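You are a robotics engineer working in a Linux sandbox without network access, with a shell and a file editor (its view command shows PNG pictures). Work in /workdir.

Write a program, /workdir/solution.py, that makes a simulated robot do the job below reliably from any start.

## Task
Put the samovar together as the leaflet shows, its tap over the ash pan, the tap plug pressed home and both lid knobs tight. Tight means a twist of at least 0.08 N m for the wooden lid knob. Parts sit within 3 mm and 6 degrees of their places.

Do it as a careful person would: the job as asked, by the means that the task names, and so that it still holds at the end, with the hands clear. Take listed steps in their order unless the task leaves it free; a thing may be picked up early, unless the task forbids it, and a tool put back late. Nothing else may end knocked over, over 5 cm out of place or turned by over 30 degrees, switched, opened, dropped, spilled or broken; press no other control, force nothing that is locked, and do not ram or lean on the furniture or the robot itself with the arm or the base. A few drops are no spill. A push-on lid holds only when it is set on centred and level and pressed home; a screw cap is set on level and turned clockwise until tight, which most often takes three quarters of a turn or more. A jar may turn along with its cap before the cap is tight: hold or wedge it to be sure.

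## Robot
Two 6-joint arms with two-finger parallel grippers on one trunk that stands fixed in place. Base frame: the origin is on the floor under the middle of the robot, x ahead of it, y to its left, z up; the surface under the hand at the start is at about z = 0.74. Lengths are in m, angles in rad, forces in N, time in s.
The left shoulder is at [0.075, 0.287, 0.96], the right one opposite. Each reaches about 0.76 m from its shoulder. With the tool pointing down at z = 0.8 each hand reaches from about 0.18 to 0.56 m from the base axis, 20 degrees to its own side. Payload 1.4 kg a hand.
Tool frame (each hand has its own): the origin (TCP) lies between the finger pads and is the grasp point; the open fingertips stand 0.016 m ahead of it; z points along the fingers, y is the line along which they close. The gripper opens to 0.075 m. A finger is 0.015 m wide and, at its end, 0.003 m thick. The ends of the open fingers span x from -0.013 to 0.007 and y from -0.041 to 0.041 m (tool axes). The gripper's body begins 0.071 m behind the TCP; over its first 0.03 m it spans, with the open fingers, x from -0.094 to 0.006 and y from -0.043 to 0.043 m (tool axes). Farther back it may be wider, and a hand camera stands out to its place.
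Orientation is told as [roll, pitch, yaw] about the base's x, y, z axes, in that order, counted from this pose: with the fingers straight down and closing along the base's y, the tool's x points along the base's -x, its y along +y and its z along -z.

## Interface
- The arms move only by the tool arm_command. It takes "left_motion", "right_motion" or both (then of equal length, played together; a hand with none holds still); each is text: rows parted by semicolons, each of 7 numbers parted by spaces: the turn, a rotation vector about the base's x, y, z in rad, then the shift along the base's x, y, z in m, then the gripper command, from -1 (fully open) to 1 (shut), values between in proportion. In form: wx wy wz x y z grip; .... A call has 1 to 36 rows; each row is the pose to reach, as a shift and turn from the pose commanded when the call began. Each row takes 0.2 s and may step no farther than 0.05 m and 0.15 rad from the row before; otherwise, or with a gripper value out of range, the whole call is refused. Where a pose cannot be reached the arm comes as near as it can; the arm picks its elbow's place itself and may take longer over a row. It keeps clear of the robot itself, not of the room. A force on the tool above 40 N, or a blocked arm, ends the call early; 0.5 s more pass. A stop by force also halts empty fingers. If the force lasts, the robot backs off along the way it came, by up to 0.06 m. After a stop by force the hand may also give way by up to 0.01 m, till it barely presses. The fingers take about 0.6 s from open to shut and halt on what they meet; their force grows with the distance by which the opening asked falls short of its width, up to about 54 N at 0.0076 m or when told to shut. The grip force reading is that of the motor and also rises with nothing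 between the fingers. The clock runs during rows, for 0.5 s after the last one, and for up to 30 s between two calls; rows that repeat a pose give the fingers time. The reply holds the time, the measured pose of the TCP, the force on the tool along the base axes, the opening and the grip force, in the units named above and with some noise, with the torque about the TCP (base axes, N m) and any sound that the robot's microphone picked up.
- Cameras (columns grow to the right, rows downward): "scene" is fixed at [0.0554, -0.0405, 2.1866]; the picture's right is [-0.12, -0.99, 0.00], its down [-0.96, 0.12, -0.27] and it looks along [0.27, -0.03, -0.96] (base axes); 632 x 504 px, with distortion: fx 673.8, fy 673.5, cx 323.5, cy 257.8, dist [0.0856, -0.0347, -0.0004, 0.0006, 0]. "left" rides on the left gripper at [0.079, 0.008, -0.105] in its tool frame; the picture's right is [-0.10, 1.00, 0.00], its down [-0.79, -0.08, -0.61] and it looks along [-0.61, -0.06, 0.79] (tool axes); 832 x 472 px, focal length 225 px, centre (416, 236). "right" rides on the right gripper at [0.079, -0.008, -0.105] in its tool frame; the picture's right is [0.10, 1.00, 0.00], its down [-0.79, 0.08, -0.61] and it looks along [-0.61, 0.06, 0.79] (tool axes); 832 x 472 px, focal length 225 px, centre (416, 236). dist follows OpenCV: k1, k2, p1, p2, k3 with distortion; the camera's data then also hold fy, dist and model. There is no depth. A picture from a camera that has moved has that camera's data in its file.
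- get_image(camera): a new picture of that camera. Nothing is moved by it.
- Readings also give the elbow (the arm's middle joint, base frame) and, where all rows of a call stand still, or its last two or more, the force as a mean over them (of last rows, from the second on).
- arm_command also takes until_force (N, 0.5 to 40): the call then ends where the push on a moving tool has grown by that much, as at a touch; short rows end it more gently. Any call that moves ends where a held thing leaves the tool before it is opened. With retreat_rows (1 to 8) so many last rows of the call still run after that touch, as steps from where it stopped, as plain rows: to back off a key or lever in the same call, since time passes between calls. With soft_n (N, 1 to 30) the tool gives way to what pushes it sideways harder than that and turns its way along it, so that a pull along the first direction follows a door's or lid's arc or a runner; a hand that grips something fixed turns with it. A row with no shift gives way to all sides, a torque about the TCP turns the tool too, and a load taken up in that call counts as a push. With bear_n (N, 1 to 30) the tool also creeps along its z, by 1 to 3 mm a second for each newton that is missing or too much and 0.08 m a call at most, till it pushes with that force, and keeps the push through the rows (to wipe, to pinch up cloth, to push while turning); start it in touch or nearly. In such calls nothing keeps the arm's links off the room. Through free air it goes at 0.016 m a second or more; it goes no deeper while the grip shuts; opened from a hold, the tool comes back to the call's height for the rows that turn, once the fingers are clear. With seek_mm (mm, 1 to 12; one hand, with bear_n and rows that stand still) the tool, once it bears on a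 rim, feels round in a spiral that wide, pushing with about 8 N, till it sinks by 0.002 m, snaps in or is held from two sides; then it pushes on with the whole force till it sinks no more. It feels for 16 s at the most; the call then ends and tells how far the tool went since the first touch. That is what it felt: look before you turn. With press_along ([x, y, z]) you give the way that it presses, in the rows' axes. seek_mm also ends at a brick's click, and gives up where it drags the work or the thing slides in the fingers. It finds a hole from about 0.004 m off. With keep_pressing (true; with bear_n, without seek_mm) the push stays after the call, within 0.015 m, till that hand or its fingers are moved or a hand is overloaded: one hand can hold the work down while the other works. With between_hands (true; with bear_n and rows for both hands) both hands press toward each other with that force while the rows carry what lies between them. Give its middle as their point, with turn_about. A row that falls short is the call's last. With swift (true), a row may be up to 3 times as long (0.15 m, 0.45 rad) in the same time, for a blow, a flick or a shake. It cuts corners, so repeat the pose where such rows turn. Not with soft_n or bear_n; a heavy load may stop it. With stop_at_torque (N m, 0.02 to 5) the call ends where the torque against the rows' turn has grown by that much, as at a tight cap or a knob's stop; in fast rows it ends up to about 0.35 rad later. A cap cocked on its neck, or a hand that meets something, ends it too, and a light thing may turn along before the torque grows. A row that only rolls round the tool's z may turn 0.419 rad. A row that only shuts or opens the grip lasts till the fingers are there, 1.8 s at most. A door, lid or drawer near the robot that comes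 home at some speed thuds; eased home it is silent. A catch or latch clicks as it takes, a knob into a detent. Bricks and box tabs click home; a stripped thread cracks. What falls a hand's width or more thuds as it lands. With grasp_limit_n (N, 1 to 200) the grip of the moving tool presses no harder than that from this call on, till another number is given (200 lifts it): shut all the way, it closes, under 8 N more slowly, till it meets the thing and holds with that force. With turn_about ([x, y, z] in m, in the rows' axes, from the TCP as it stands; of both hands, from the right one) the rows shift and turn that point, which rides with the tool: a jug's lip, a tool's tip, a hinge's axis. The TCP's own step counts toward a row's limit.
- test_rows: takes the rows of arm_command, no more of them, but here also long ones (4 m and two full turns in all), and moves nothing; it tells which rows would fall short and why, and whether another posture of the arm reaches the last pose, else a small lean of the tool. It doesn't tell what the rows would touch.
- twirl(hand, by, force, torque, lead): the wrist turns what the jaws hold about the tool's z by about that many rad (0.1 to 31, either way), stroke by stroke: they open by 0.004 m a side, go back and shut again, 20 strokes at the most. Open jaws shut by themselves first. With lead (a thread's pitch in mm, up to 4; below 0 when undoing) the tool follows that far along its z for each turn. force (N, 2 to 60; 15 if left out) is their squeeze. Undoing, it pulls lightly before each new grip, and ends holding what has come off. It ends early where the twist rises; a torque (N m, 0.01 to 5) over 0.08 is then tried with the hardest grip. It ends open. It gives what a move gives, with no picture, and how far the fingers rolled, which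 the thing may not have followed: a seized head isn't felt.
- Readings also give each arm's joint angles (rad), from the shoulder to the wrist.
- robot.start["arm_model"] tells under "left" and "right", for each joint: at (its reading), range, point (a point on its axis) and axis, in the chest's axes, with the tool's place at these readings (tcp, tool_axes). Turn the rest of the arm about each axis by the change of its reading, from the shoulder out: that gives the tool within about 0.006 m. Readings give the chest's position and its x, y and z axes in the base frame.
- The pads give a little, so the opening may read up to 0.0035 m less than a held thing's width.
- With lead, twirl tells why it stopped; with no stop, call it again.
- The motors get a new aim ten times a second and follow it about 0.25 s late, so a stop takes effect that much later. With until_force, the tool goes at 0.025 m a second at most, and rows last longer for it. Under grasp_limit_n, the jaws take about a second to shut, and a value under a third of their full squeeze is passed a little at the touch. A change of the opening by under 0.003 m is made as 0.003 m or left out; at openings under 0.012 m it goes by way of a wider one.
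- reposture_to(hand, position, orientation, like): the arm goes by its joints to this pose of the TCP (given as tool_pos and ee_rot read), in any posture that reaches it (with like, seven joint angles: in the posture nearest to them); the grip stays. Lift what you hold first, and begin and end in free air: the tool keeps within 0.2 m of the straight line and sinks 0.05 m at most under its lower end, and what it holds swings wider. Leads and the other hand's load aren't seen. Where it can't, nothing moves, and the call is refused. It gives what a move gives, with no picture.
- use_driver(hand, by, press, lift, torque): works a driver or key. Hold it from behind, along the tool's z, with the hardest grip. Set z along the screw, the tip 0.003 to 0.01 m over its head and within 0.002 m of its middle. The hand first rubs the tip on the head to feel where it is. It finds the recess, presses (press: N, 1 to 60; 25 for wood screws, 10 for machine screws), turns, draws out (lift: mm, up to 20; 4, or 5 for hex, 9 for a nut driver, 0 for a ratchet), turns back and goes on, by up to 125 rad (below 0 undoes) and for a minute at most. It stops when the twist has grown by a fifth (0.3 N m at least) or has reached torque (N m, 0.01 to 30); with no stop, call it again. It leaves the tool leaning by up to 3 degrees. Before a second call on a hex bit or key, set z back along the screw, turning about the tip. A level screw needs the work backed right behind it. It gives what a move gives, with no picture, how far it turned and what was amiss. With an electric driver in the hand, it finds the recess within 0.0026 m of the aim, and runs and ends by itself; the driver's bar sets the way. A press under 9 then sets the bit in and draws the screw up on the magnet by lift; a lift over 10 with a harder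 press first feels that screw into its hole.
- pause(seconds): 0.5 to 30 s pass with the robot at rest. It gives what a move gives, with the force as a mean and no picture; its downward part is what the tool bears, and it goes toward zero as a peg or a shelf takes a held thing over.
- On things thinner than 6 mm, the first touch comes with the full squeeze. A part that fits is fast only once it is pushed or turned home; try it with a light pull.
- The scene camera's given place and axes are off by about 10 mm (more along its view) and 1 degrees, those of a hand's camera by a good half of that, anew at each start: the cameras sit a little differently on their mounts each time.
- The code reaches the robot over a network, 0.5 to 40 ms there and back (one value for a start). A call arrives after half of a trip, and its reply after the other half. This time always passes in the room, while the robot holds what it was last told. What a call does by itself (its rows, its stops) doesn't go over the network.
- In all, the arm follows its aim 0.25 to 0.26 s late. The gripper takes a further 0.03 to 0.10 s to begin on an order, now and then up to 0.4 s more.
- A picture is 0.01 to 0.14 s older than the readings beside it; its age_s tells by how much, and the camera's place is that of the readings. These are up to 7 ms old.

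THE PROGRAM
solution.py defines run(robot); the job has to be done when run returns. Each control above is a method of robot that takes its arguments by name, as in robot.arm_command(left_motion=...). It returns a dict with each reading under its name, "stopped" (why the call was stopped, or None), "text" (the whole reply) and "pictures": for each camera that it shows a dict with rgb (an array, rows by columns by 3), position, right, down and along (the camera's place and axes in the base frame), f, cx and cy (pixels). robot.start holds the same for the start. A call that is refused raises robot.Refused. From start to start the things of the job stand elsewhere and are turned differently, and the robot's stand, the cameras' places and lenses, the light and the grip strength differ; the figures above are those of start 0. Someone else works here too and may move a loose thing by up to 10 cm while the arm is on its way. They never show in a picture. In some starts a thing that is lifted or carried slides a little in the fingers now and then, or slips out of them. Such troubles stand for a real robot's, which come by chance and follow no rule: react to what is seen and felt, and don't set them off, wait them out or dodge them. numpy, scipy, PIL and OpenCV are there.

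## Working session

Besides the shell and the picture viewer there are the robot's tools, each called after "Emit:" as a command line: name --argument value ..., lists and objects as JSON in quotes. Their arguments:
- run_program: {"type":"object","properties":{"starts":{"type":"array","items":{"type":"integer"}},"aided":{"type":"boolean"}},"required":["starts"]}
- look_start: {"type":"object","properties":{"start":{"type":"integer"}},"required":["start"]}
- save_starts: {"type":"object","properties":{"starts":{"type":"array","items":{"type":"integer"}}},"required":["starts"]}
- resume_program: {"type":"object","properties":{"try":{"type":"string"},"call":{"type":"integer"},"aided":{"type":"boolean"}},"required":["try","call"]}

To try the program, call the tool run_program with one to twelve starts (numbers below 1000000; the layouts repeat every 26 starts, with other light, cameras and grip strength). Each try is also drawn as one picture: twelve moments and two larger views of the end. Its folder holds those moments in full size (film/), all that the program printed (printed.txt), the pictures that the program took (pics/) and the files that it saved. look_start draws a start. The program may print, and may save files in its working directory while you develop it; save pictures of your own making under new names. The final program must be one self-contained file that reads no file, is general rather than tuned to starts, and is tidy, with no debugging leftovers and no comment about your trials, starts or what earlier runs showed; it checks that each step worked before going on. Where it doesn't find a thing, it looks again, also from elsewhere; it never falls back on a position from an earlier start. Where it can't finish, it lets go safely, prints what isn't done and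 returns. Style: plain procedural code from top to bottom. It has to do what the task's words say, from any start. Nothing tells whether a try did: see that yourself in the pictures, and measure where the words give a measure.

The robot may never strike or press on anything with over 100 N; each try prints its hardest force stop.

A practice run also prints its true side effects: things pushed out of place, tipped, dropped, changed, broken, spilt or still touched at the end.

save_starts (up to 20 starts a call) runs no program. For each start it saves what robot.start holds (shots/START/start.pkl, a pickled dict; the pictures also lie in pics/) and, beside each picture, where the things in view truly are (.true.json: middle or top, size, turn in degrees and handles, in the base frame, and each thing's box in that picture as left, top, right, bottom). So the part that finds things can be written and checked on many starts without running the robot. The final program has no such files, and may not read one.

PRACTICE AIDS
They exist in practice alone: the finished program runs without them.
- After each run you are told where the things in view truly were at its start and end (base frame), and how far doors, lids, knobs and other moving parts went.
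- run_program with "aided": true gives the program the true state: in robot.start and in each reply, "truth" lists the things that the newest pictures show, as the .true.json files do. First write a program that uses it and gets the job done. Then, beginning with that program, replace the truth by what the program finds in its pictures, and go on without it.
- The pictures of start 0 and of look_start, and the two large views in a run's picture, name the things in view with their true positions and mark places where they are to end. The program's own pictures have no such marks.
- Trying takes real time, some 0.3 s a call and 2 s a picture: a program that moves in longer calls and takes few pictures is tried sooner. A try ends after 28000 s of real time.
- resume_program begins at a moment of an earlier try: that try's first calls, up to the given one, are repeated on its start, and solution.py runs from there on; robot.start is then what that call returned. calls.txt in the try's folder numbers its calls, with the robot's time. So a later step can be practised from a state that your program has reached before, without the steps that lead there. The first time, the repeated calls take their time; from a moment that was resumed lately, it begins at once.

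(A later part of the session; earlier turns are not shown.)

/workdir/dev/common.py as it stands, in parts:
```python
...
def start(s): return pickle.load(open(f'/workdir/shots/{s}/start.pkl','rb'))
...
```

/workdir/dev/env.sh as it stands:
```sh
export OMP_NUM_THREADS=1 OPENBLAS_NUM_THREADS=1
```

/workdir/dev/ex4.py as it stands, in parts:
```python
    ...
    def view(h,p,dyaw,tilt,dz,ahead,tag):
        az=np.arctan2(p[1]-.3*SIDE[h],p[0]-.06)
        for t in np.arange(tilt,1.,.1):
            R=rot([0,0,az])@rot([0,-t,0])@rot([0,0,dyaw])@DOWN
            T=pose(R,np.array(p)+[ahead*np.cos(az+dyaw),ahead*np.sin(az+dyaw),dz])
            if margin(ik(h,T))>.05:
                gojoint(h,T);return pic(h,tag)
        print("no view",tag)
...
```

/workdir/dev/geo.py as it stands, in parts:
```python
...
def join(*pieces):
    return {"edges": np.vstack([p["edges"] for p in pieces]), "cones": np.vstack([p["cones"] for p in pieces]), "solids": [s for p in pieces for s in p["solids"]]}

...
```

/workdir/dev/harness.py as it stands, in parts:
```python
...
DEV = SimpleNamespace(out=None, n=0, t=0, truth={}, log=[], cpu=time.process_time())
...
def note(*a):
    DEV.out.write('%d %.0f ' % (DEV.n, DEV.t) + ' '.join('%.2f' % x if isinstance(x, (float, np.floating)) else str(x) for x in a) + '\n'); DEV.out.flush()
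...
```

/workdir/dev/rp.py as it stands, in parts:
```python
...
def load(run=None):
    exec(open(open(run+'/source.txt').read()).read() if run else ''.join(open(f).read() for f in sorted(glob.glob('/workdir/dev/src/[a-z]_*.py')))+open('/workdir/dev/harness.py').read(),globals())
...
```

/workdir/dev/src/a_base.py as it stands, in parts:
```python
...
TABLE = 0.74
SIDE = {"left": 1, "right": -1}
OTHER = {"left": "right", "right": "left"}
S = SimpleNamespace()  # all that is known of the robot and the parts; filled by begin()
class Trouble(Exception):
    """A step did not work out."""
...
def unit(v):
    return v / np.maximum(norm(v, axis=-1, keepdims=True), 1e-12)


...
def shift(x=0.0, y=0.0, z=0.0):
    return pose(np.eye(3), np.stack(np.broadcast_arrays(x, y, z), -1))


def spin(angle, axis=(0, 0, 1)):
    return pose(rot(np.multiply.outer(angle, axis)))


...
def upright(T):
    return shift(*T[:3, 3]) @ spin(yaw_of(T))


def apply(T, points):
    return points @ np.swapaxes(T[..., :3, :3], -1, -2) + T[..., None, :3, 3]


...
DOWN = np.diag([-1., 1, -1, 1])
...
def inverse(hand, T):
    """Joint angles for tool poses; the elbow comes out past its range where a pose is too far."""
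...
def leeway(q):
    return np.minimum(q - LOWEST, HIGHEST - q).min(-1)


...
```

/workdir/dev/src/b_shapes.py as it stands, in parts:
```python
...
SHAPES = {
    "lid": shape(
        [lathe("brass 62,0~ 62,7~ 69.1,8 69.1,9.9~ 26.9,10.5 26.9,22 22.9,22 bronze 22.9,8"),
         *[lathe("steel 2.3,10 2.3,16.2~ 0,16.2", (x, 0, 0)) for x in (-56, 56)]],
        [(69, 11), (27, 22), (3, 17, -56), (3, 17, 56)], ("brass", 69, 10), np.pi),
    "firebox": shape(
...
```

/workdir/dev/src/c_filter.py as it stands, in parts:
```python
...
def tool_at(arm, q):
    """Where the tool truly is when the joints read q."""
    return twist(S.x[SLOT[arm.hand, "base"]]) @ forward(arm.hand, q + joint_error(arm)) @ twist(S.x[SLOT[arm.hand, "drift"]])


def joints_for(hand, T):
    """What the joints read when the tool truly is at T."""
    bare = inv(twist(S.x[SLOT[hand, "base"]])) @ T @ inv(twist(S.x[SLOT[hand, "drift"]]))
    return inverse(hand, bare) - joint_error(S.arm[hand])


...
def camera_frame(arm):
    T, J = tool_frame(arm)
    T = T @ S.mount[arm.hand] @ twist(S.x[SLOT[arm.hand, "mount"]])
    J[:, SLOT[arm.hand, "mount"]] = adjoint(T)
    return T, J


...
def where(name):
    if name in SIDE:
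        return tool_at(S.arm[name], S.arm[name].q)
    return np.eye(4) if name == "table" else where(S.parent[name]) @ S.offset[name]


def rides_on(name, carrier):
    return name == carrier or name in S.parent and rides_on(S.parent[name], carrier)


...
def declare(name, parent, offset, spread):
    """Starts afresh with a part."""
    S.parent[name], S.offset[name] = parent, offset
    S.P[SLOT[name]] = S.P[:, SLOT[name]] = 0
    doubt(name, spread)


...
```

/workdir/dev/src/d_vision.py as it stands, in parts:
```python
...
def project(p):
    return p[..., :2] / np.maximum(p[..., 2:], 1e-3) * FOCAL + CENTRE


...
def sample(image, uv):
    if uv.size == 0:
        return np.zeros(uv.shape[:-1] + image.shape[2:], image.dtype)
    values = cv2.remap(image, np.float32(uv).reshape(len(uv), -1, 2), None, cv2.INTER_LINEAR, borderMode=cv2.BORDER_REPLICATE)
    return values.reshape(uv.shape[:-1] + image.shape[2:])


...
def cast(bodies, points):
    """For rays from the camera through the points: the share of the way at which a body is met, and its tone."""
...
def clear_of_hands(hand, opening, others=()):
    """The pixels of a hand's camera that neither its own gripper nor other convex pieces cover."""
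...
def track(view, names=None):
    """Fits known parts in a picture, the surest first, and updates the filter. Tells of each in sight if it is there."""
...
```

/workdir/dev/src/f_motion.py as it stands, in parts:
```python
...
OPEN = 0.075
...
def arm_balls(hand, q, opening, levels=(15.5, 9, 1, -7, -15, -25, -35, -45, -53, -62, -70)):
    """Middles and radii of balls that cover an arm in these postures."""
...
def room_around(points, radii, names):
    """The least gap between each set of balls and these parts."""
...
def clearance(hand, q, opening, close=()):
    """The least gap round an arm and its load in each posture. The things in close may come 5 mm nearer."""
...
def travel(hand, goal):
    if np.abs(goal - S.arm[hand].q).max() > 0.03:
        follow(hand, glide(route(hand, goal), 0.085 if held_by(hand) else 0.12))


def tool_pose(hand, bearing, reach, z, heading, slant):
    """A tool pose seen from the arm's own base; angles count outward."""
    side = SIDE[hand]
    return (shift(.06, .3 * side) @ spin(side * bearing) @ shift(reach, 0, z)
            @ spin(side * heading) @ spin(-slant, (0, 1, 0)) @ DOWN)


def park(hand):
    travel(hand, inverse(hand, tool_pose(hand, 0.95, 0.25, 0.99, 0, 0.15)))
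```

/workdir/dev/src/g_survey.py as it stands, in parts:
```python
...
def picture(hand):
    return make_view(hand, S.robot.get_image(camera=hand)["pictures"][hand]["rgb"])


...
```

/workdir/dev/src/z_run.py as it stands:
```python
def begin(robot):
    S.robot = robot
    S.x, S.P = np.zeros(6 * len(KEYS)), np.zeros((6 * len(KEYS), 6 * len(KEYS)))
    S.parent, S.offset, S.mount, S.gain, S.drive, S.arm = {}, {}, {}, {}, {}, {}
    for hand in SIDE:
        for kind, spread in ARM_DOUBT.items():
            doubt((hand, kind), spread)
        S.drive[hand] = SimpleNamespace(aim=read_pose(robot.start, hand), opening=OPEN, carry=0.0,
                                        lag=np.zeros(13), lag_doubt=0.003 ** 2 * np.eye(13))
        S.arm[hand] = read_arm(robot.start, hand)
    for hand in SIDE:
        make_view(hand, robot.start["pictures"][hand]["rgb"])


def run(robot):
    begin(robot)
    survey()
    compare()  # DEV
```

```bash
cd /workdir/dev/src; cat >> g_survey.py <<'E'
def vantage(hand, target, size, distance, elevation, avoid=()):
    """A free posture from which a hand's camera sees a ball of this size, across the lines of sight in avoid."""
    stops = np.random.default_rng(1).uniform([-1.4, .19, .79, -2, 0], [0.9, .58, 1.15, 2, 1.1], (8000, 5))
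    q = inverse(hand, tool_pose(hand, *stops.T))
    cameras = tool_at(S.arm[hand], q) @ S.mount[hand]
    corners = project(apply(inv(cameras), target + max(size, 0.03) * np.array(list(product((-1, 1), repeat=3)))))
    framed = (sample(clear_of_hands(hand, S.arm[hand].opening), corners) == 255).all(1)
    sight = cameras[:, :3, 3] - target
    level = unit(sight * [1, 1, 0])
    cost = np.abs(norm(sight, axis=1) - distance) / 0.07 + ((np.arcsin(unit(sight)[:, 2]) - elevation) / 0.25) ** 2
    for eye in avoid:
        cost += 3 * (unit(sight) @ unit(eye - target)) ** 2
    other = S.arm[OTHER[hand]]
    balls, radii = arm_balls(other.hand, other.q, other.opening)
    usable = np.flatnonzero(framed & (leeway(q) > 0.1) & (q[:, 2] > -0.9))
    for i in usable[np.argsort(cost[usable])]:
        front = target + size * unit(level[i] + unit(sight[i]))
        bodies = [(SHAPES[name], inv(cameras[i]) @ where(name)) for name in S.parent]
        line = np.linspace(front, cameras[i, :3, 3], 20)[1:, None]
        if (clearance(hand, q[i:i + 1], OPEN)[0] > 0.03 and (norm(line - balls, axis=2) - radii).min() > 0.01
                and cast(bodies, apply(inv(cameras[i]), front[None]))[0][0] > 1):
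            note("vantage", hand, norm(sight[i]), np.degrees(np.arcsin(unit(sight)[i, 2])), cost[i])  # DEV
            return q[i]
    raise Trouble(f"the {hand} camera has no view")


def look(*hands):
    """Takes a picture with each hand. Tells of each part in sight if one of them shows it in its place."""
    seen = {}
    for hand in hands:
        S.view[hand] = picture(hand)
        for name, there in track(S.view[hand]).items():
            seen[name] = there or seen.get(name, False)
    return seen


def look_round(target, size, count):
    """Pictures of a place from several sides."""
    views, eyes = [], []
    for k in range(count):
        hand = "left" if target[1] > (0.25 if k % 2 else -0.25) else "right"
        park(OTHER[hand])
        travel(hand, vantage(hand, target, size, 0.3, 0.8, eyes))
        look(hand)
        views.append(S.view[hand])
        eyes.append(camera_frame(S.arm[hand])[0][:3, 3])
    return views


E
cat > h_plan.py <<'E'
# ---------------------------------------------------------------- choosing grasps and places

def grasps(width, low, slants, headings=range(0, 360, 15), y=0):
    """Ways to hold a part (mm, degrees): across this width, with the fingertips down to the height low."""
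    ways = []
    for heading, slant in np.radians(list(product(headings, slants))):
        point = np.array([0, y, low + 6 * (np.cos(slant) + np.sin(slant))]) / 1000
        T = shift(*point) @ spin(heading) @ spin(-slant, (0, 1, 0)) @ DOWN @ shift(-0.001, 0, -0.010)
        ways.append(SimpleNamespace(T=T, point=point, width=width / 1000, low=low / 1000, slant=slant, flat=len(headings) == 2))
    return ways


def part(parent, seat, depth, mass, ways, mouth=0):
    """A step: what a part goes on, where (mm), how deep it goes in, its mass and the height of its opening."""
    return SimpleNamespace(parent=parent, seat=shift(*np.array(seat) / 1000), depth=depth / 1000, mass=mass,
                           ways=ways, mouth=mouth / 1000)


STEPS = {
    "firebox": part("table", (0, 0, 0), 0, 0.6, grasps(68.4, 45.5, (0, 12, 24, 34, 43, 50, 56))),
    "pan": part("firebox", (0, -22.8, 15), 98, 0.08,
                grasps(17, 6, (0, 15, 27, 35, 43), (90, 270), -51) + grasps(61.4, 4, (0, 15, 30, 42), (90, 270), 2)),
    "grate": part("firebox", (0, 0, 44), 12, 0.06, grasps(11.6, 7, (0, 12, 24, 34, 43, 48))),
    "boiler": part("firebox", (0, 0, 44), 12, 0.5, grasps(44, 146, (0, 12, 24, 34, 44, 54, 62, 70))),
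    "plug": part("boiler", (0, -93.8, 46), 21, 0.02, grasps(5.5, 31, (0, 10, 20, 30, 40, 48), (0, 180))),
    "lid": part("boiler", (0, 0, 127), 37, 0.15, grasps(53.8, 11.5, (0, 12, 24, 34, 42, 48)), 8),
    "knob 1": part("lid", (-56, 0, 10.5), 6, 0.01, grasps(23.8, 7, (0, 12, 24, 34, 43, 48))),
    "knob 2": part("lid", (56, 0, 10.5), 6, 0.01, grasps(23.8, 7, (0, 12, 24, 34, 43, 48))),
    "crown": part("boiler", (0, 0, 150), 22, 0.05, grasps(60, 22, (0, 12, 24, 34, 43, 48))),
    "teapot": part("crown", (0, 0, 28), 10, 0.15, grasps(53.6, 67, (10, 20, 28, 35, 42, 50))),
    "strainer": part("teapot", (0, 0, 45), 32, 0.02, grasps(55.2, 27, (10, 20, 28, 35, 42, 48))),
    "cap": part("teapot", (0, 0, 71.5), 6.5, 0.03, grasps(13.3, 17, (10, 20, 28, 35, 42, 48)))}
RISE = 0.035


def seat_of(name):
    return S.site if name == "firebox" else where(STEPS[name].parent) @ STEPS[name].seat


def way_out(name, distance):
    """The shift, in a part's own axes, that draws it out of its seat."""
    return shift(y=-distance) if name == "pan" else shift(z=distance)


def awkwardness(q):
    cost = (0.8 * q[..., 4] ** 2 + 0.08 * q[..., 5] ** 2 + 2 * np.exp(-leeway(q) / 0.1)
            + 6 * np.minimum(q[..., 2] + 0.5, 0) ** 2)
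    return np.where((leeway(q) > 0.06) & (q[..., 2] > -1.08), cost, np.inf)


def reach_costs(hand, name, T, away=shift(z=RISE)):
    """The cost of each grasp of a part that is at T and goes on by away."""
    ways = STEPS[name].ways
    tools = np.array([T, T @ away])[..., None, :, :] @ np.array([way.T for way in ways])
    return awkwardness(joints_for(hand, tools)).max(0) + [0.7 * way.slant for way in ways]


def grasp_costs(hand, name, T, seated=False):
    """The same, with a dear price on grasps that come close to other things."""
    step = STEPS[name]
    away = way_out(name, step.depth + 0.015) if seated else shift(z=RISE)
    costs = reach_costs(hand, name, T, away)
    if seated and name in ("plug", "knob 1", "knob 2"):
        costs += [np.inf if way.slant else 0 for way in step.ways]
    before = S.parent[name], S.offset[name]
    S.parent[name], S.offset[name] = "table", T
    for width in {way.width for way in step.ways}:
        some = [i for i, way in enumerate(step.ways) if way.width == width and costs[i] < np.inf]
        for U in (T, T @ away) if some else ():
            q = joints_for(hand, U @ np.array([step.ways[i].T for i in some]))
            gap = clearance(hand, q, min(width + (0 if seated else 0.022), OPEN), [name, "table", "block", *[step.parent] * seated])
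            costs[some] += np.where(gap > 0.0045, np.exp(-gap / 0.006), np.inf)
    S.parent[name], S.offset[name] = before
    return costs


def best_grasp(name, costs_here, costs_there):
    """Cost, hand and grasp of the best way to take a part from one place to another."""
    hand = min(SIDE, key=lambda h: (costs_here[h] + costs_there[h]).min())
    total = costs_here[hand] + costs_there[hand]
    return total.min(), hand, STEPS[name].ways[total.argmin()]


def both_costs(name, T, seated=False):
    return {hand: grasp_costs(hand, name, T, seated) for hand in SIDE}


def site_gap(site, points, with_pan):
    """How far points are from the room that the samovar takes, and the run of its pan."""
    p = apply(inv(site), points)[..., :2]
    run = norm(np.maximum(np.abs(p - [0, -0.11]) - [0.04, 0.11], 0), axis=-1)
    return np.minimum(norm(p, axis=-1) - 0.095, run if with_pan else np.inf).min(-1)


def free_spots(name):
    """Poses on the table where a part can be put down, and a cost for being hemmed in there."""
    x, y = np.mgrid[0.27:0.52:0.04, -0.42:0.5:0.04].reshape(2, -1, 1)
    spots = (shift(x, y, TABLE) @ spin(np.arange(0, SHAPES[name].period or 0.1, np.pi / 6))).reshape(-1, 4, 4)
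    points = apply(spots, SHAPES[name].points * [1, 1, 0] + [0, 0, 0.002])
    gap = room_around(points, np.zeros(1), [other for other in S.parent if not rides_on(other, name)])
    if name != "firebox":
        gap = np.minimum(gap, site_gap(S.site, points, "pan" not in S.done) - 0.02)
    return spots[gap > 0.018], np.exp(-gap[gap > 0.018] / 0.02)


def plan(name, goal, seated, aside=False):
    """Hand, grasp and place for a part's next move: None for its goal, or a spot on the table on the way."""
    here, there = both_costs(name, upright(where(name))), both_costs(name, goal, seated)
    cost, hand, way = best_grasp(name, here, there)
    best = (np.inf if aside else cost - 3), hand, way, None
    if best[0] > 0.5 and name != "plug":
        spots, costs = free_spots(name)
        reach = {hand: reach_costs(hand, name, spots) for hand in SIDE}
        bounds = costs + sum(np.min([(reach[h] + end[h]).min(1) for h in SIDE], 0) for end in (here, there))
        for i in np.argsort(bounds)[:40]:
            if bounds[i] + 1.2 < best[0]:
                between = both_costs(name, spots[i])
                cost, hand, way = best_grasp(name, here, between)
                cost += costs[i] + best_grasp(name, between, there)[0]
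                if cost < best[0]:
                    best = cost, hand, way, spots[i]
    note("plan", name, best[0], best[1], np.degrees(best[2].slant), best[3] is not None and best[3][:2, 3] * 100, np.degrees(joints_for(best[1], where(name) @ best[2].T)).round(), np.degrees(joints_for(best[1], (goal if best[3] is None else best[3]) @ best[2].T)).round())  # DEV
    if best[0] == np.inf:
        raise Trouble(f"no hand can bring the {name} to its place")
    return best[1:]


E
cd ..; sed -i 's/S.drive, S.arm = {}, {}, {}, {}, {}, {}/S.drive, S.arm, S.view = {}, {}, {}, {}, {}, {}, {}\n    S.done = []/' src/z_run.py; cat > t3.py <<'E'
exec(open('rp.py').read());load();DEV.out=sys.stdout
from common import start
class R: pass
R.start=start(0);begin(R)
for h in SIDE: S.arm[h].q=inverse(h,tool_pose(h,.95,.25,.99,0,.15))
for x,y,da in [(x,y,da) for x in (.31,.34,.37,.40) for y in (.02,.07,.12) for da in (-.6,-.2,.2)]+[(.34,.05,a) for a in (-1,1.2,1.8,2.4)]:
    S.parent.clear();S.site=shift(x,y,TABLE)@spin(np.arctan2(y-.3,x-.06)-np.pi/2+da);o=[]
    for n,st in STEPS.items():
        declare(n,'table',seat_of(n),[0]*6);c=both_costs(n,seat_of(n),n!='firebox')
        o.append(n[:2]+':'+'/'.join('%.1f@%d'%(c[h].min(),round(np.degrees(st.ways[c[h].argmin()].slant))) for h in SIDE if n=='pan' or (h=='left')==(n in('firebox','grate','boiler','plug','knob 1','knob 2'))))
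    print(x,y,da,*[a for a in o if a[:2] not in('fi','gr','bo')])
E
. env.sh; time python t3.py
```

```text
0.31 0.02 -0.6 pa:inf@0/inf@0 pl:0.5@0 li:0.7@24 kn:1.2@0 kn:0.9@0 cr:0.7@24 te:0.9@28 st:0.9@35 ca:1.0@35
0.31 0.02 -0.2 pa:inf@0/inf@0 pl:0.6@0 li:0.7@24 kn:1.1@0 kn:1.0@0 cr:0.7@24 te:0.9@28 st:0.9@35 ca:1.0@35
0.31 0.02 0.2 pa:inf@0/inf@0 pl:0.6@0 li:0.7@24 kn:1.0@0 kn:1.1@0 cr:0.7@24 te:0.9@28 st:0.9@35 ca:1.0@35
0.31 0.07 -0.6 pa:inf@0/inf@0 pl:0.5@0 li:0.8@24 kn:1.0@0 kn:0.8@0 cr:0.8@24 te:0.9@35 st:1.0@42 ca:1.0@35
0.31 0.07 -0.2 pa:inf@0/inf@0 pl:0.6@0 li:0.8@24 kn:0.9@0 kn:0.8@0 cr:0.8@24 te:0.9@35 st:1.0@42 ca:1.0@35
0.31 0.07 0.2 pa:inf@0/inf@0 pl:0.6@0 li:0.8@24 kn:0.8@0 kn:0.9@0 cr:0.8@24 te:0.9@35 st:1.0@42 ca:1.0@35
0.31 0.12 -0.6 pa:inf@0/inf@0 pl:0.5@0 li:0.9@34 kn:0.9@0 kn:0.7@0 cr:0.9@34 te:1.0@42 st:1.0@42 ca:1.1@42
0.31 0.12 -0.2 pa:inf@0/inf@0 pl:0.6@0 li:0.9@34 kn:0.8@0 kn:0.7@0 cr:0.9@34 te:1.0@42 st:1.0@42 ca:1.1@42
0.31 0.12 0.2 pa:inf@0/inf@0 pl:0.6@0 li:0.9@34 kn:0.7@0 kn:0.8@0 cr:0.9@34 te:1.0@42 st:1.1@42 ca:1.1@42
0.34 0.02 -0.6 pa:inf@0/inf@0 pl:0.5@0 li:0.8@24 kn:1.5@0 kn:1.0@0 cr:0.8@24 te:0.9@35 st:0.9@35 ca:1.0@35
0.34 0.02 -0.2 pa:inf@0/inf@0 pl:0.6@0 li:0.7@24 kn:1.3@0 kn:1.1@0 cr:0.7@24 te:0.9@35 st:0.9@35 ca:1.0@35
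0.34 0.02 0.2 pa:inf@0/inf@0 pl:0.6@0 li:0.8@24 kn:1.1@0 kn:1.3@0 cr:0.8@24 te:0.9@35 st:0.9@35 ca:1.0@35
0.34 0.07 -0.6 pa:inf@0/inf@0 pl:0.5@0 li:0.8@24 kn:1.1@0 kn:0.8@0 cr:0.8@24 te:0.9@35 st:1.0@42 ca:1.1@42
0.34 0.07 -0.2 pa:inf@0/inf@0 pl:0.6@0 li:0.8@24 kn:1.0@0 kn:0.9@0 cr:0.8@24 te:0.9@35 st:1.0@42 ca:1.1@42
0.34 0.07 0.2 pa:inf@0/inf@0 pl:0.6@0 li:0.8@24 kn:0.9@0 kn:1.0@0 cr:0.8@24 te:0.9@35 st:1.0@42 ca:1.1@42
0.34 0.12 -0.6 pa:inf@0/inf@0 pl:0.5@0 li:0.9@34 kn:1.0@0 kn:0.8@0 cr:0.9@34 te:1.0@42 st:1.1@48 ca:1.1@48
0.34 0.12 -0.2 pa:inf@0/inf@0 pl:0.6@0 li:0.9@34 kn:0.9@0 kn:0.8@0 cr:0.9@34 te:1.0@42 st:1.1@48 ca:1.1@48
0.34 0.12 0.2 pa:inf@0/inf@0 pl:0.6@0 li:0.9@34 kn:0.8@0 kn:0.9@0 cr:0.9@34 te:1.0@42 st:1.1@48 ca:1.1@48
0.37 0.02 -0.6 pa:inf@0/inf@0 pl:0.6@0 li:0.8@24 kn:inf@0 kn:1.1@0 cr:0.8@24 te:0.9@35 st:1.0@42 ca:1.0@35
0.37 0.02 -0.2 pa:inf@0/inf@0 pl:0.6@0 li:0.8@24 kn:1.5@0 kn:1.3@0 cr:0.8@24 te:0.9@35 st:1.0@42 ca:1.0@35
0.37 0.02 0.2 pa:inf@0/inf@0 pl:0.6@0 li:0.8@24 kn:1.3@0 kn:1.5@0 cr:0.8@24 te:0.9@35 st:1.0@42 ca:1.0@35
0.37 0.07 -0.6 pa:inf@0/inf@0 pl:0.5@0 li:0.9@24 kn:1.3@0 kn:0.9@0 cr:0.9@34 te:1.0@42 st:1.0@42 ca:1.1@42
0.37 0.07 -0.2 pa:inf@0/inf@0 pl:0.6@0 li:0.9@24 kn:1.2@0 kn:1.0@0 cr:0.9@34 te:1.0@42 st:1.0@42 ca:1.1@42
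0.37 0.07 0.2 pa:inf@0/inf@0 pl:0.6@0 li:0.9@24 kn:1.0@0 kn:1.2@0 cr:0.9@34 te:1.0@42 st:1.0@42 ca:1.1@42
0.37 0.12 -0.6 pa:1.4@35/inf@0 pl:0.5@0 li:0.9@34 kn:1.1@0 kn:0.8@0 cr:1.0@34 te:1.1@50 st:1.1@48 ca:1.1@48
0.37 0.12 -0.2 pa:inf@0/inf@0 pl:0.6@0 li:0.9@34 kn:1.0@0 kn:0.9@0 cr:1.0@34 te:1.1@50 st:1.1@48 ca:1.1@48
0.37 0.12 0.2 pa:inf@0/inf@0 pl:0.6@0 li:0.9@34 kn:0.9@0 kn:1.0@0 cr:1.0@34 te:1.1@50 st:1.1@48 ca:1.1@48
0.4 0.02 -0.6 pa:1.5@43/inf@0 pl:0.6@0 li:0.8@24 kn:inf@0 kn:1.3@0 cr:0.8@24 te:0.9@35 st:1.0@42 ca:1.1@42
0.4 0.02 -0.2 pa:inf@0/inf@0 pl:0.6@0 li:0.8@24 kn:inf@0 kn:1.6@0 cr:0.8@24 te:0.9@35 st:1.0@42 ca:1.1@42
0.4 0.02 0.2 pa:inf@0/inf@0 pl:0.6@0 li:0.8@24 kn:1.6@0 kn:inf@0 cr:0.8@24 te:0.9@35 st:1.0@42 ca:1.1@42
0.4 0.07 -0.6 pa:inf@0/inf@0 pl:0.6@0 li:0.9@34 kn:1.8@0 kn:1.1@0 cr:0.9@34 te:1.0@42 st:1.1@48 ca:1.1@48
0.4 0.07 -0.2 pa:inf@0/1.9@27 pl:0.6@0 li:0.9@34 kn:1.4@0 kn:1.2@0 cr:0.9@34 te:1.0@42 st:1.1@48 ca:1.1@48
0.4 0.07 0.2 pa:inf@0/inf@0 pl:0.6@0 li:0.9@34 kn:1.2@0 kn:1.4@0 cr:0.9@34 te:1.0@42 st:1.1@48 ca:1.1@48
0.4 0.12 -0.6 pa:inf@0/inf@0 pl:0.5@0 li:1.0@42 kn:1.3@0 kn:0.9@0 cr:1.0@43 te:1.1@50 st:1.4@48 ca:1.3@48
0.4 0.12 -0.2 pa:inf@0/inf@0 pl:0.6@0 li:1.0@42 kn:1.2@0 kn:1.0@0 cr:1.0@43 te:1.1@50 st:1.3@48 ca:1.3@48
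0.4 0.12 0.2 pa:inf@0/inf@0 pl:0.6@0 li:1.0@42 kn:1.0@0 kn:1.2@0 cr:1.0@43 te:1.1@50 st:1.4@48 ca:1.3@48
0.34 0.05 -1 pa:1.0@0/inf@0 pl:0.5@0 li:0.8@24 kn:1.5@0 kn:0.8@0 cr:0.8@24 te:0.9@35 st:1.0@42 ca:1.0@35
0.34 0.05 1.2 pa:inf@0/inf@0 pl:0.5@0 li:0.8@24 kn:0.8@0 kn:1.5@0 cr:0.8@24 te:0.9@35 st:1.0@42 ca:1.0@35
0.34 0.05 1.8 pa:inf@0/inf@0 pl:0.7@0 li:0.8@24 kn:0.8@0 kn:1.5@0 cr:0.8@24 te:0.9@35 st:1.0@42 ca:1.0@35
0.34 0.05 2.4 pa:inf@0/inf@0 pl:1.7@0 li:0.8@24 kn:0.9@0 kn:1.3@0 cr:0.8@24 te:0.9@35 st:1.0@42 ca:1.0@35
real	0m11.021s
user	0m9.993s
sys	0m1.016s
```

```bash
cd /workdir/dev; . env.sh; python - <<'E'
s=open('t3.py').read()
s=s.replace("[(x,y,da) for x in (.31,.34,.37,.40) for y in (.02,.07,.12) for da in (-.6,-.2,.2)]+[(.34,.05,a) for a in (-1,1.2,1.8,2.4)]","[(x,y,da) for x in (.31,.34,.37) for y in (.04,.1) for da in (-60,-75,-90)]").replace("np.arctan2(y-.3,x-.06)-np.pi/2+da","np.radians(da-90)").replace("        o.append(","        if n=='pan': o.append(str(c['left'][:10]));continue\n        o.append(")
open('t3.py','w').write(s)
E
python t3.py
```

```text
0.31 0.04 -60 [inf inf inf inf inf inf inf inf inf inf] pl:0.6@0 li:0.7@24 kn:1.0@0 kn:0.9@0 cr:0.8@24 te:0.9@28 st:0.9@35 ca:1.0@35
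0.31 0.04 -75 [inf inf inf 1.4 inf inf inf inf inf inf] pl:0.5@0 li:0.7@24 kn:1.1@0 kn:0.9@0 cr:0.8@24 te:0.9@28 st:0.9@35 ca:1.0@35
0.31 0.04 -90 [inf inf inf 1.4 inf inf inf inf inf inf] pl:0.5@0 li:0.7@24 kn:1.2@0 kn:0.8@0 cr:0.8@24 te:0.9@28 st:0.9@35 ca:1.0@35
0.31 0.1 -60 [inf inf inf inf inf inf inf inf inf inf] pl:0.6@0 li:0.8@24 kn:0.9@0 kn:0.8@0 cr:0.9@34 te:1.0@35 st:1.0@42 ca:1.1@42
0.31 0.1 -75 [inf inf inf inf inf inf inf inf inf inf] pl:0.5@0 li:0.8@24 kn:0.9@0 kn:0.7@0 cr:0.9@34 te:1.0@35 st:1.0@42 ca:1.1@42
0.31 0.1 -90 [inf inf inf inf inf inf inf inf inf inf] pl:0.5@0 li:0.8@24 kn:1.0@0 kn:0.7@0 cr:0.9@34 te:1.0@35 st:1.0@42 ca:1.1@42
0.34 0.04 -60 [inf inf inf inf inf inf inf inf inf inf] pl:0.6@0 li:0.8@24 kn:1.2@0 kn:1.0@0 cr:0.8@24 te:0.9@35 st:1.0@35 ca:1.0@35
0.34 0.04 -75 [inf inf inf inf inf inf inf inf inf inf] pl:0.5@0 li:0.8@24 kn:1.3@0 kn:0.9@0 cr:0.8@24 te:0.9@35 st:1.0@35 ca:1.0@35
0.34 0.04 -90 [inf inf inf inf inf inf inf inf inf inf] pl:0.5@0 li:0.8@24 kn:1.4@0 kn:0.9@0 cr:0.8@24 te:0.9@35 st:1.0@35 ca:1.0@35
0.34 0.1 -60 [inf inf inf inf inf inf inf inf inf inf] pl:0.6@0 li:0.9@34 kn:1.0@0 kn:0.8@0 cr:0.9@34 te:1.0@42 st:1.0@42 ca:1.1@42
0.34 0.1 -75 [inf inf inf inf inf inf inf inf inf inf] pl:0.5@0 li:0.9@34 kn:1.1@0 kn:0.8@0 cr:0.9@34 te:1.0@42 st:1.0@42 ca:1.1@42
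0.34 0.1 -90 [inf inf 1.3 inf inf inf inf inf inf inf] pl:0.5@0 li:0.9@34 kn:1.1@0 kn:0.7@0 cr:0.9@34 te:1.0@42 st:1.0@42 ca:1.1@42
0.37 0.04 -60 [inf inf inf inf inf inf inf inf inf inf] pl:0.6@0 li:0.8@24 kn:1.5@0 kn:1.1@0 cr:0.8@24 te:0.9@35 st:1.0@42 ca:1.1@42
0.37 0.04 -75 [inf inf inf inf inf inf inf inf inf inf] pl:0.6@0 li:0.8@24 kn:1.7@0 kn:1.0@0 cr:0.8@24 te:0.9@35 st:1.0@42 ca:1.1@42
0.37 0.04 -90 [inf inf inf inf inf inf inf inf inf inf] pl:0.5@0 li:0.8@24 kn:inf@0 kn:1.0@0 cr:0.8@24 te:0.9@35 st:1.0@42 ca:1.1@42
0.37 0.1 -60 [inf inf inf inf 1.7 inf inf inf inf inf] pl:0.6@0 li:0.9@34 kn:1.2@0 kn:0.9@0 cr:0.9@34 te:1.0@42 st:1.1@48 ca:1.1@48
0.37 0.1 -75 [inf inf inf inf inf inf inf inf inf inf] pl:0.5@0 li:0.9@34 kn:1.3@0 kn:0.8@0 cr:0.9@34 te:1.0@42 st:1.1@48 ca:1.1@48
0.37 0.1 -90 [inf inf inf inf 2.1 0.9 inf inf inf inf] pl:0.5@0 li:0.9@34 kn:1.4@0 kn:0.8@0 cr:0.9@34 te:1.0@42 st:1.1@48 ca:1.1@48
```

```bash
cd /workdir/dev; . env.sh; sed -i 's/(90, 270), -51)/(90, 270), -54)/; s/(0 if seated else 0.022)/(0.002 if seated else 0.022)/' src/h_plan.py; python t3.py
```

```text
0.31 0.04 -60 [inf inf inf inf inf inf inf inf inf inf] pl:0.5@0 li:0.7@24 kn:1.0@0 kn:0.8@0 cr:0.7@24 te:0.9@28 st:0.9@35 ca:0.9@35
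0.31 0.04 -75 [inf 0.7 1.0 1.3 1.6 inf inf inf inf inf] pl:0.5@0 li:0.7@24 kn:1.0@0 kn:0.8@0 cr:0.7@24 te:0.9@28 st:0.9@35 ca:0.9@35
0.31 0.04 -90 [inf 0.8 1.1 1.3 1.6 inf inf inf inf inf] pl:0.5@0 li:0.7@24 kn:1.1@0 kn:0.7@0 cr:0.7@24 te:0.9@28 st:0.9@35 ca:0.9@35
0.31 0.1 -60 [inf inf inf inf inf inf inf inf inf inf] pl:0.5@0 li:0.7@24 kn:0.8@0 kn:0.7@0 cr:0.8@34 te:0.9@35 st:0.9@42 ca:1.0@42
0.31 0.1 -75 [inf 0.8 1.1 1.4 1.7 inf inf inf inf inf] pl:0.5@0 li:0.7@24 kn:0.9@0 kn:0.7@0 cr:0.8@34 te:0.9@35 st:0.9@42 ca:1.0@42
0.31 0.1 -90 [inf 0.8 1.2 1.6 2.5 1.0 inf inf inf inf] pl:0.4@0 li:0.7@24 kn:0.9@0 kn:0.6@0 cr:0.8@34 te:0.9@35 st:0.9@42 ca:1.0@42
0.34 0.04 -60 [inf 0.7 1.1 1.7 inf inf inf inf inf inf] pl:0.5@0 li:0.7@24 kn:1.1@0 kn:0.9@0 cr:0.7@24 te:0.9@35 st:0.9@35 ca:0.9@35
0.34 0.04 -75 [inf 0.7 1.0 1.2 1.5 inf inf inf inf inf] pl:0.5@0 li:0.7@24 kn:1.2@0 kn:0.9@0 cr:0.7@24 te:0.9@35 st:0.9@35 ca:0.9@35
0.34 0.04 -90 [inf 0.8 1.1 1.3 1.6 inf inf inf inf inf] pl:0.5@0 li:0.7@24 kn:1.4@0 kn:0.8@0 cr:0.7@24 te:0.9@35 st:0.9@35 ca:0.9@35
0.34 0.1 -60 [inf 0.8 1.2 1.7 2.2 inf inf inf inf inf] pl:0.5@0 li:0.8@34 kn:0.9@0 kn:0.7@0 cr:0.8@34 te:0.9@42 st:1.0@42 ca:1.0@42
0.34 0.1 -75 [inf 0.8 1.1 1.3 1.6 inf inf inf inf inf] pl:0.5@0 li:0.8@34 kn:1.0@0 kn:0.7@0 cr:0.8@34 te:0.9@42 st:1.0@42 ca:1.0@42
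0.34 0.1 -90 [inf 0.9 1.2 1.5 2.2 0.9 inf inf inf inf] pl:0.4@0 li:0.8@34 kn:1.0@0 kn:0.7@0 cr:0.8@34 te:0.9@42 st:1.0@42 ca:1.0@42
0.37 0.04 -60 [inf 0.7 0.9 1.2 1.7 inf inf inf inf inf] pl:0.5@0 li:0.7@24 kn:1.4@0 kn:1.0@0 cr:0.7@24 te:0.9@35 st:0.9@42 ca:1.0@42
0.37 0.04 -75 [inf 0.7 1.0 1.2 1.5 inf inf inf inf inf] pl:0.5@0 li:0.7@24 kn:1.7@0 kn:1.0@0 cr:0.7@24 te:0.9@35 st:0.9@42 ca:1.0@42
0.37 0.04 -90 [inf 0.8 1.1 1.3 1.6 1.7 inf inf inf inf] pl:0.5@0 li:0.7@24 kn:inf@0 kn:0.9@0 cr:0.7@24 te:0.9@35 st:0.9@42 ca:1.0@42
0.37 0.1 -60 [inf 0.7 1.0 1.3 1.7 inf inf inf inf inf] pl:0.5@0 li:0.8@34 kn:1.1@0 kn:0.8@0 cr:0.8@34 te:0.9@42 st:1.0@48 ca:1.1@48
0.37 0.1 -75 [inf 0.8 1.1 1.3 1.6 inf inf inf inf inf] pl:0.5@0 li:0.8@34 kn:1.2@0 kn:0.8@0 cr:0.8@34 te:0.9@42 st:1.0@48 ca:1.1@48
0.37 0.1 -90 [inf 0.9 1.2 1.5 2.0 0.9 1.8 inf inf inf] pl:0.5@0 li:0.8@34 kn:1.3@0 kn:0.7@0 cr:0.8@34 te:0.9@42 st:1.0@48 ca:1.1@48
```

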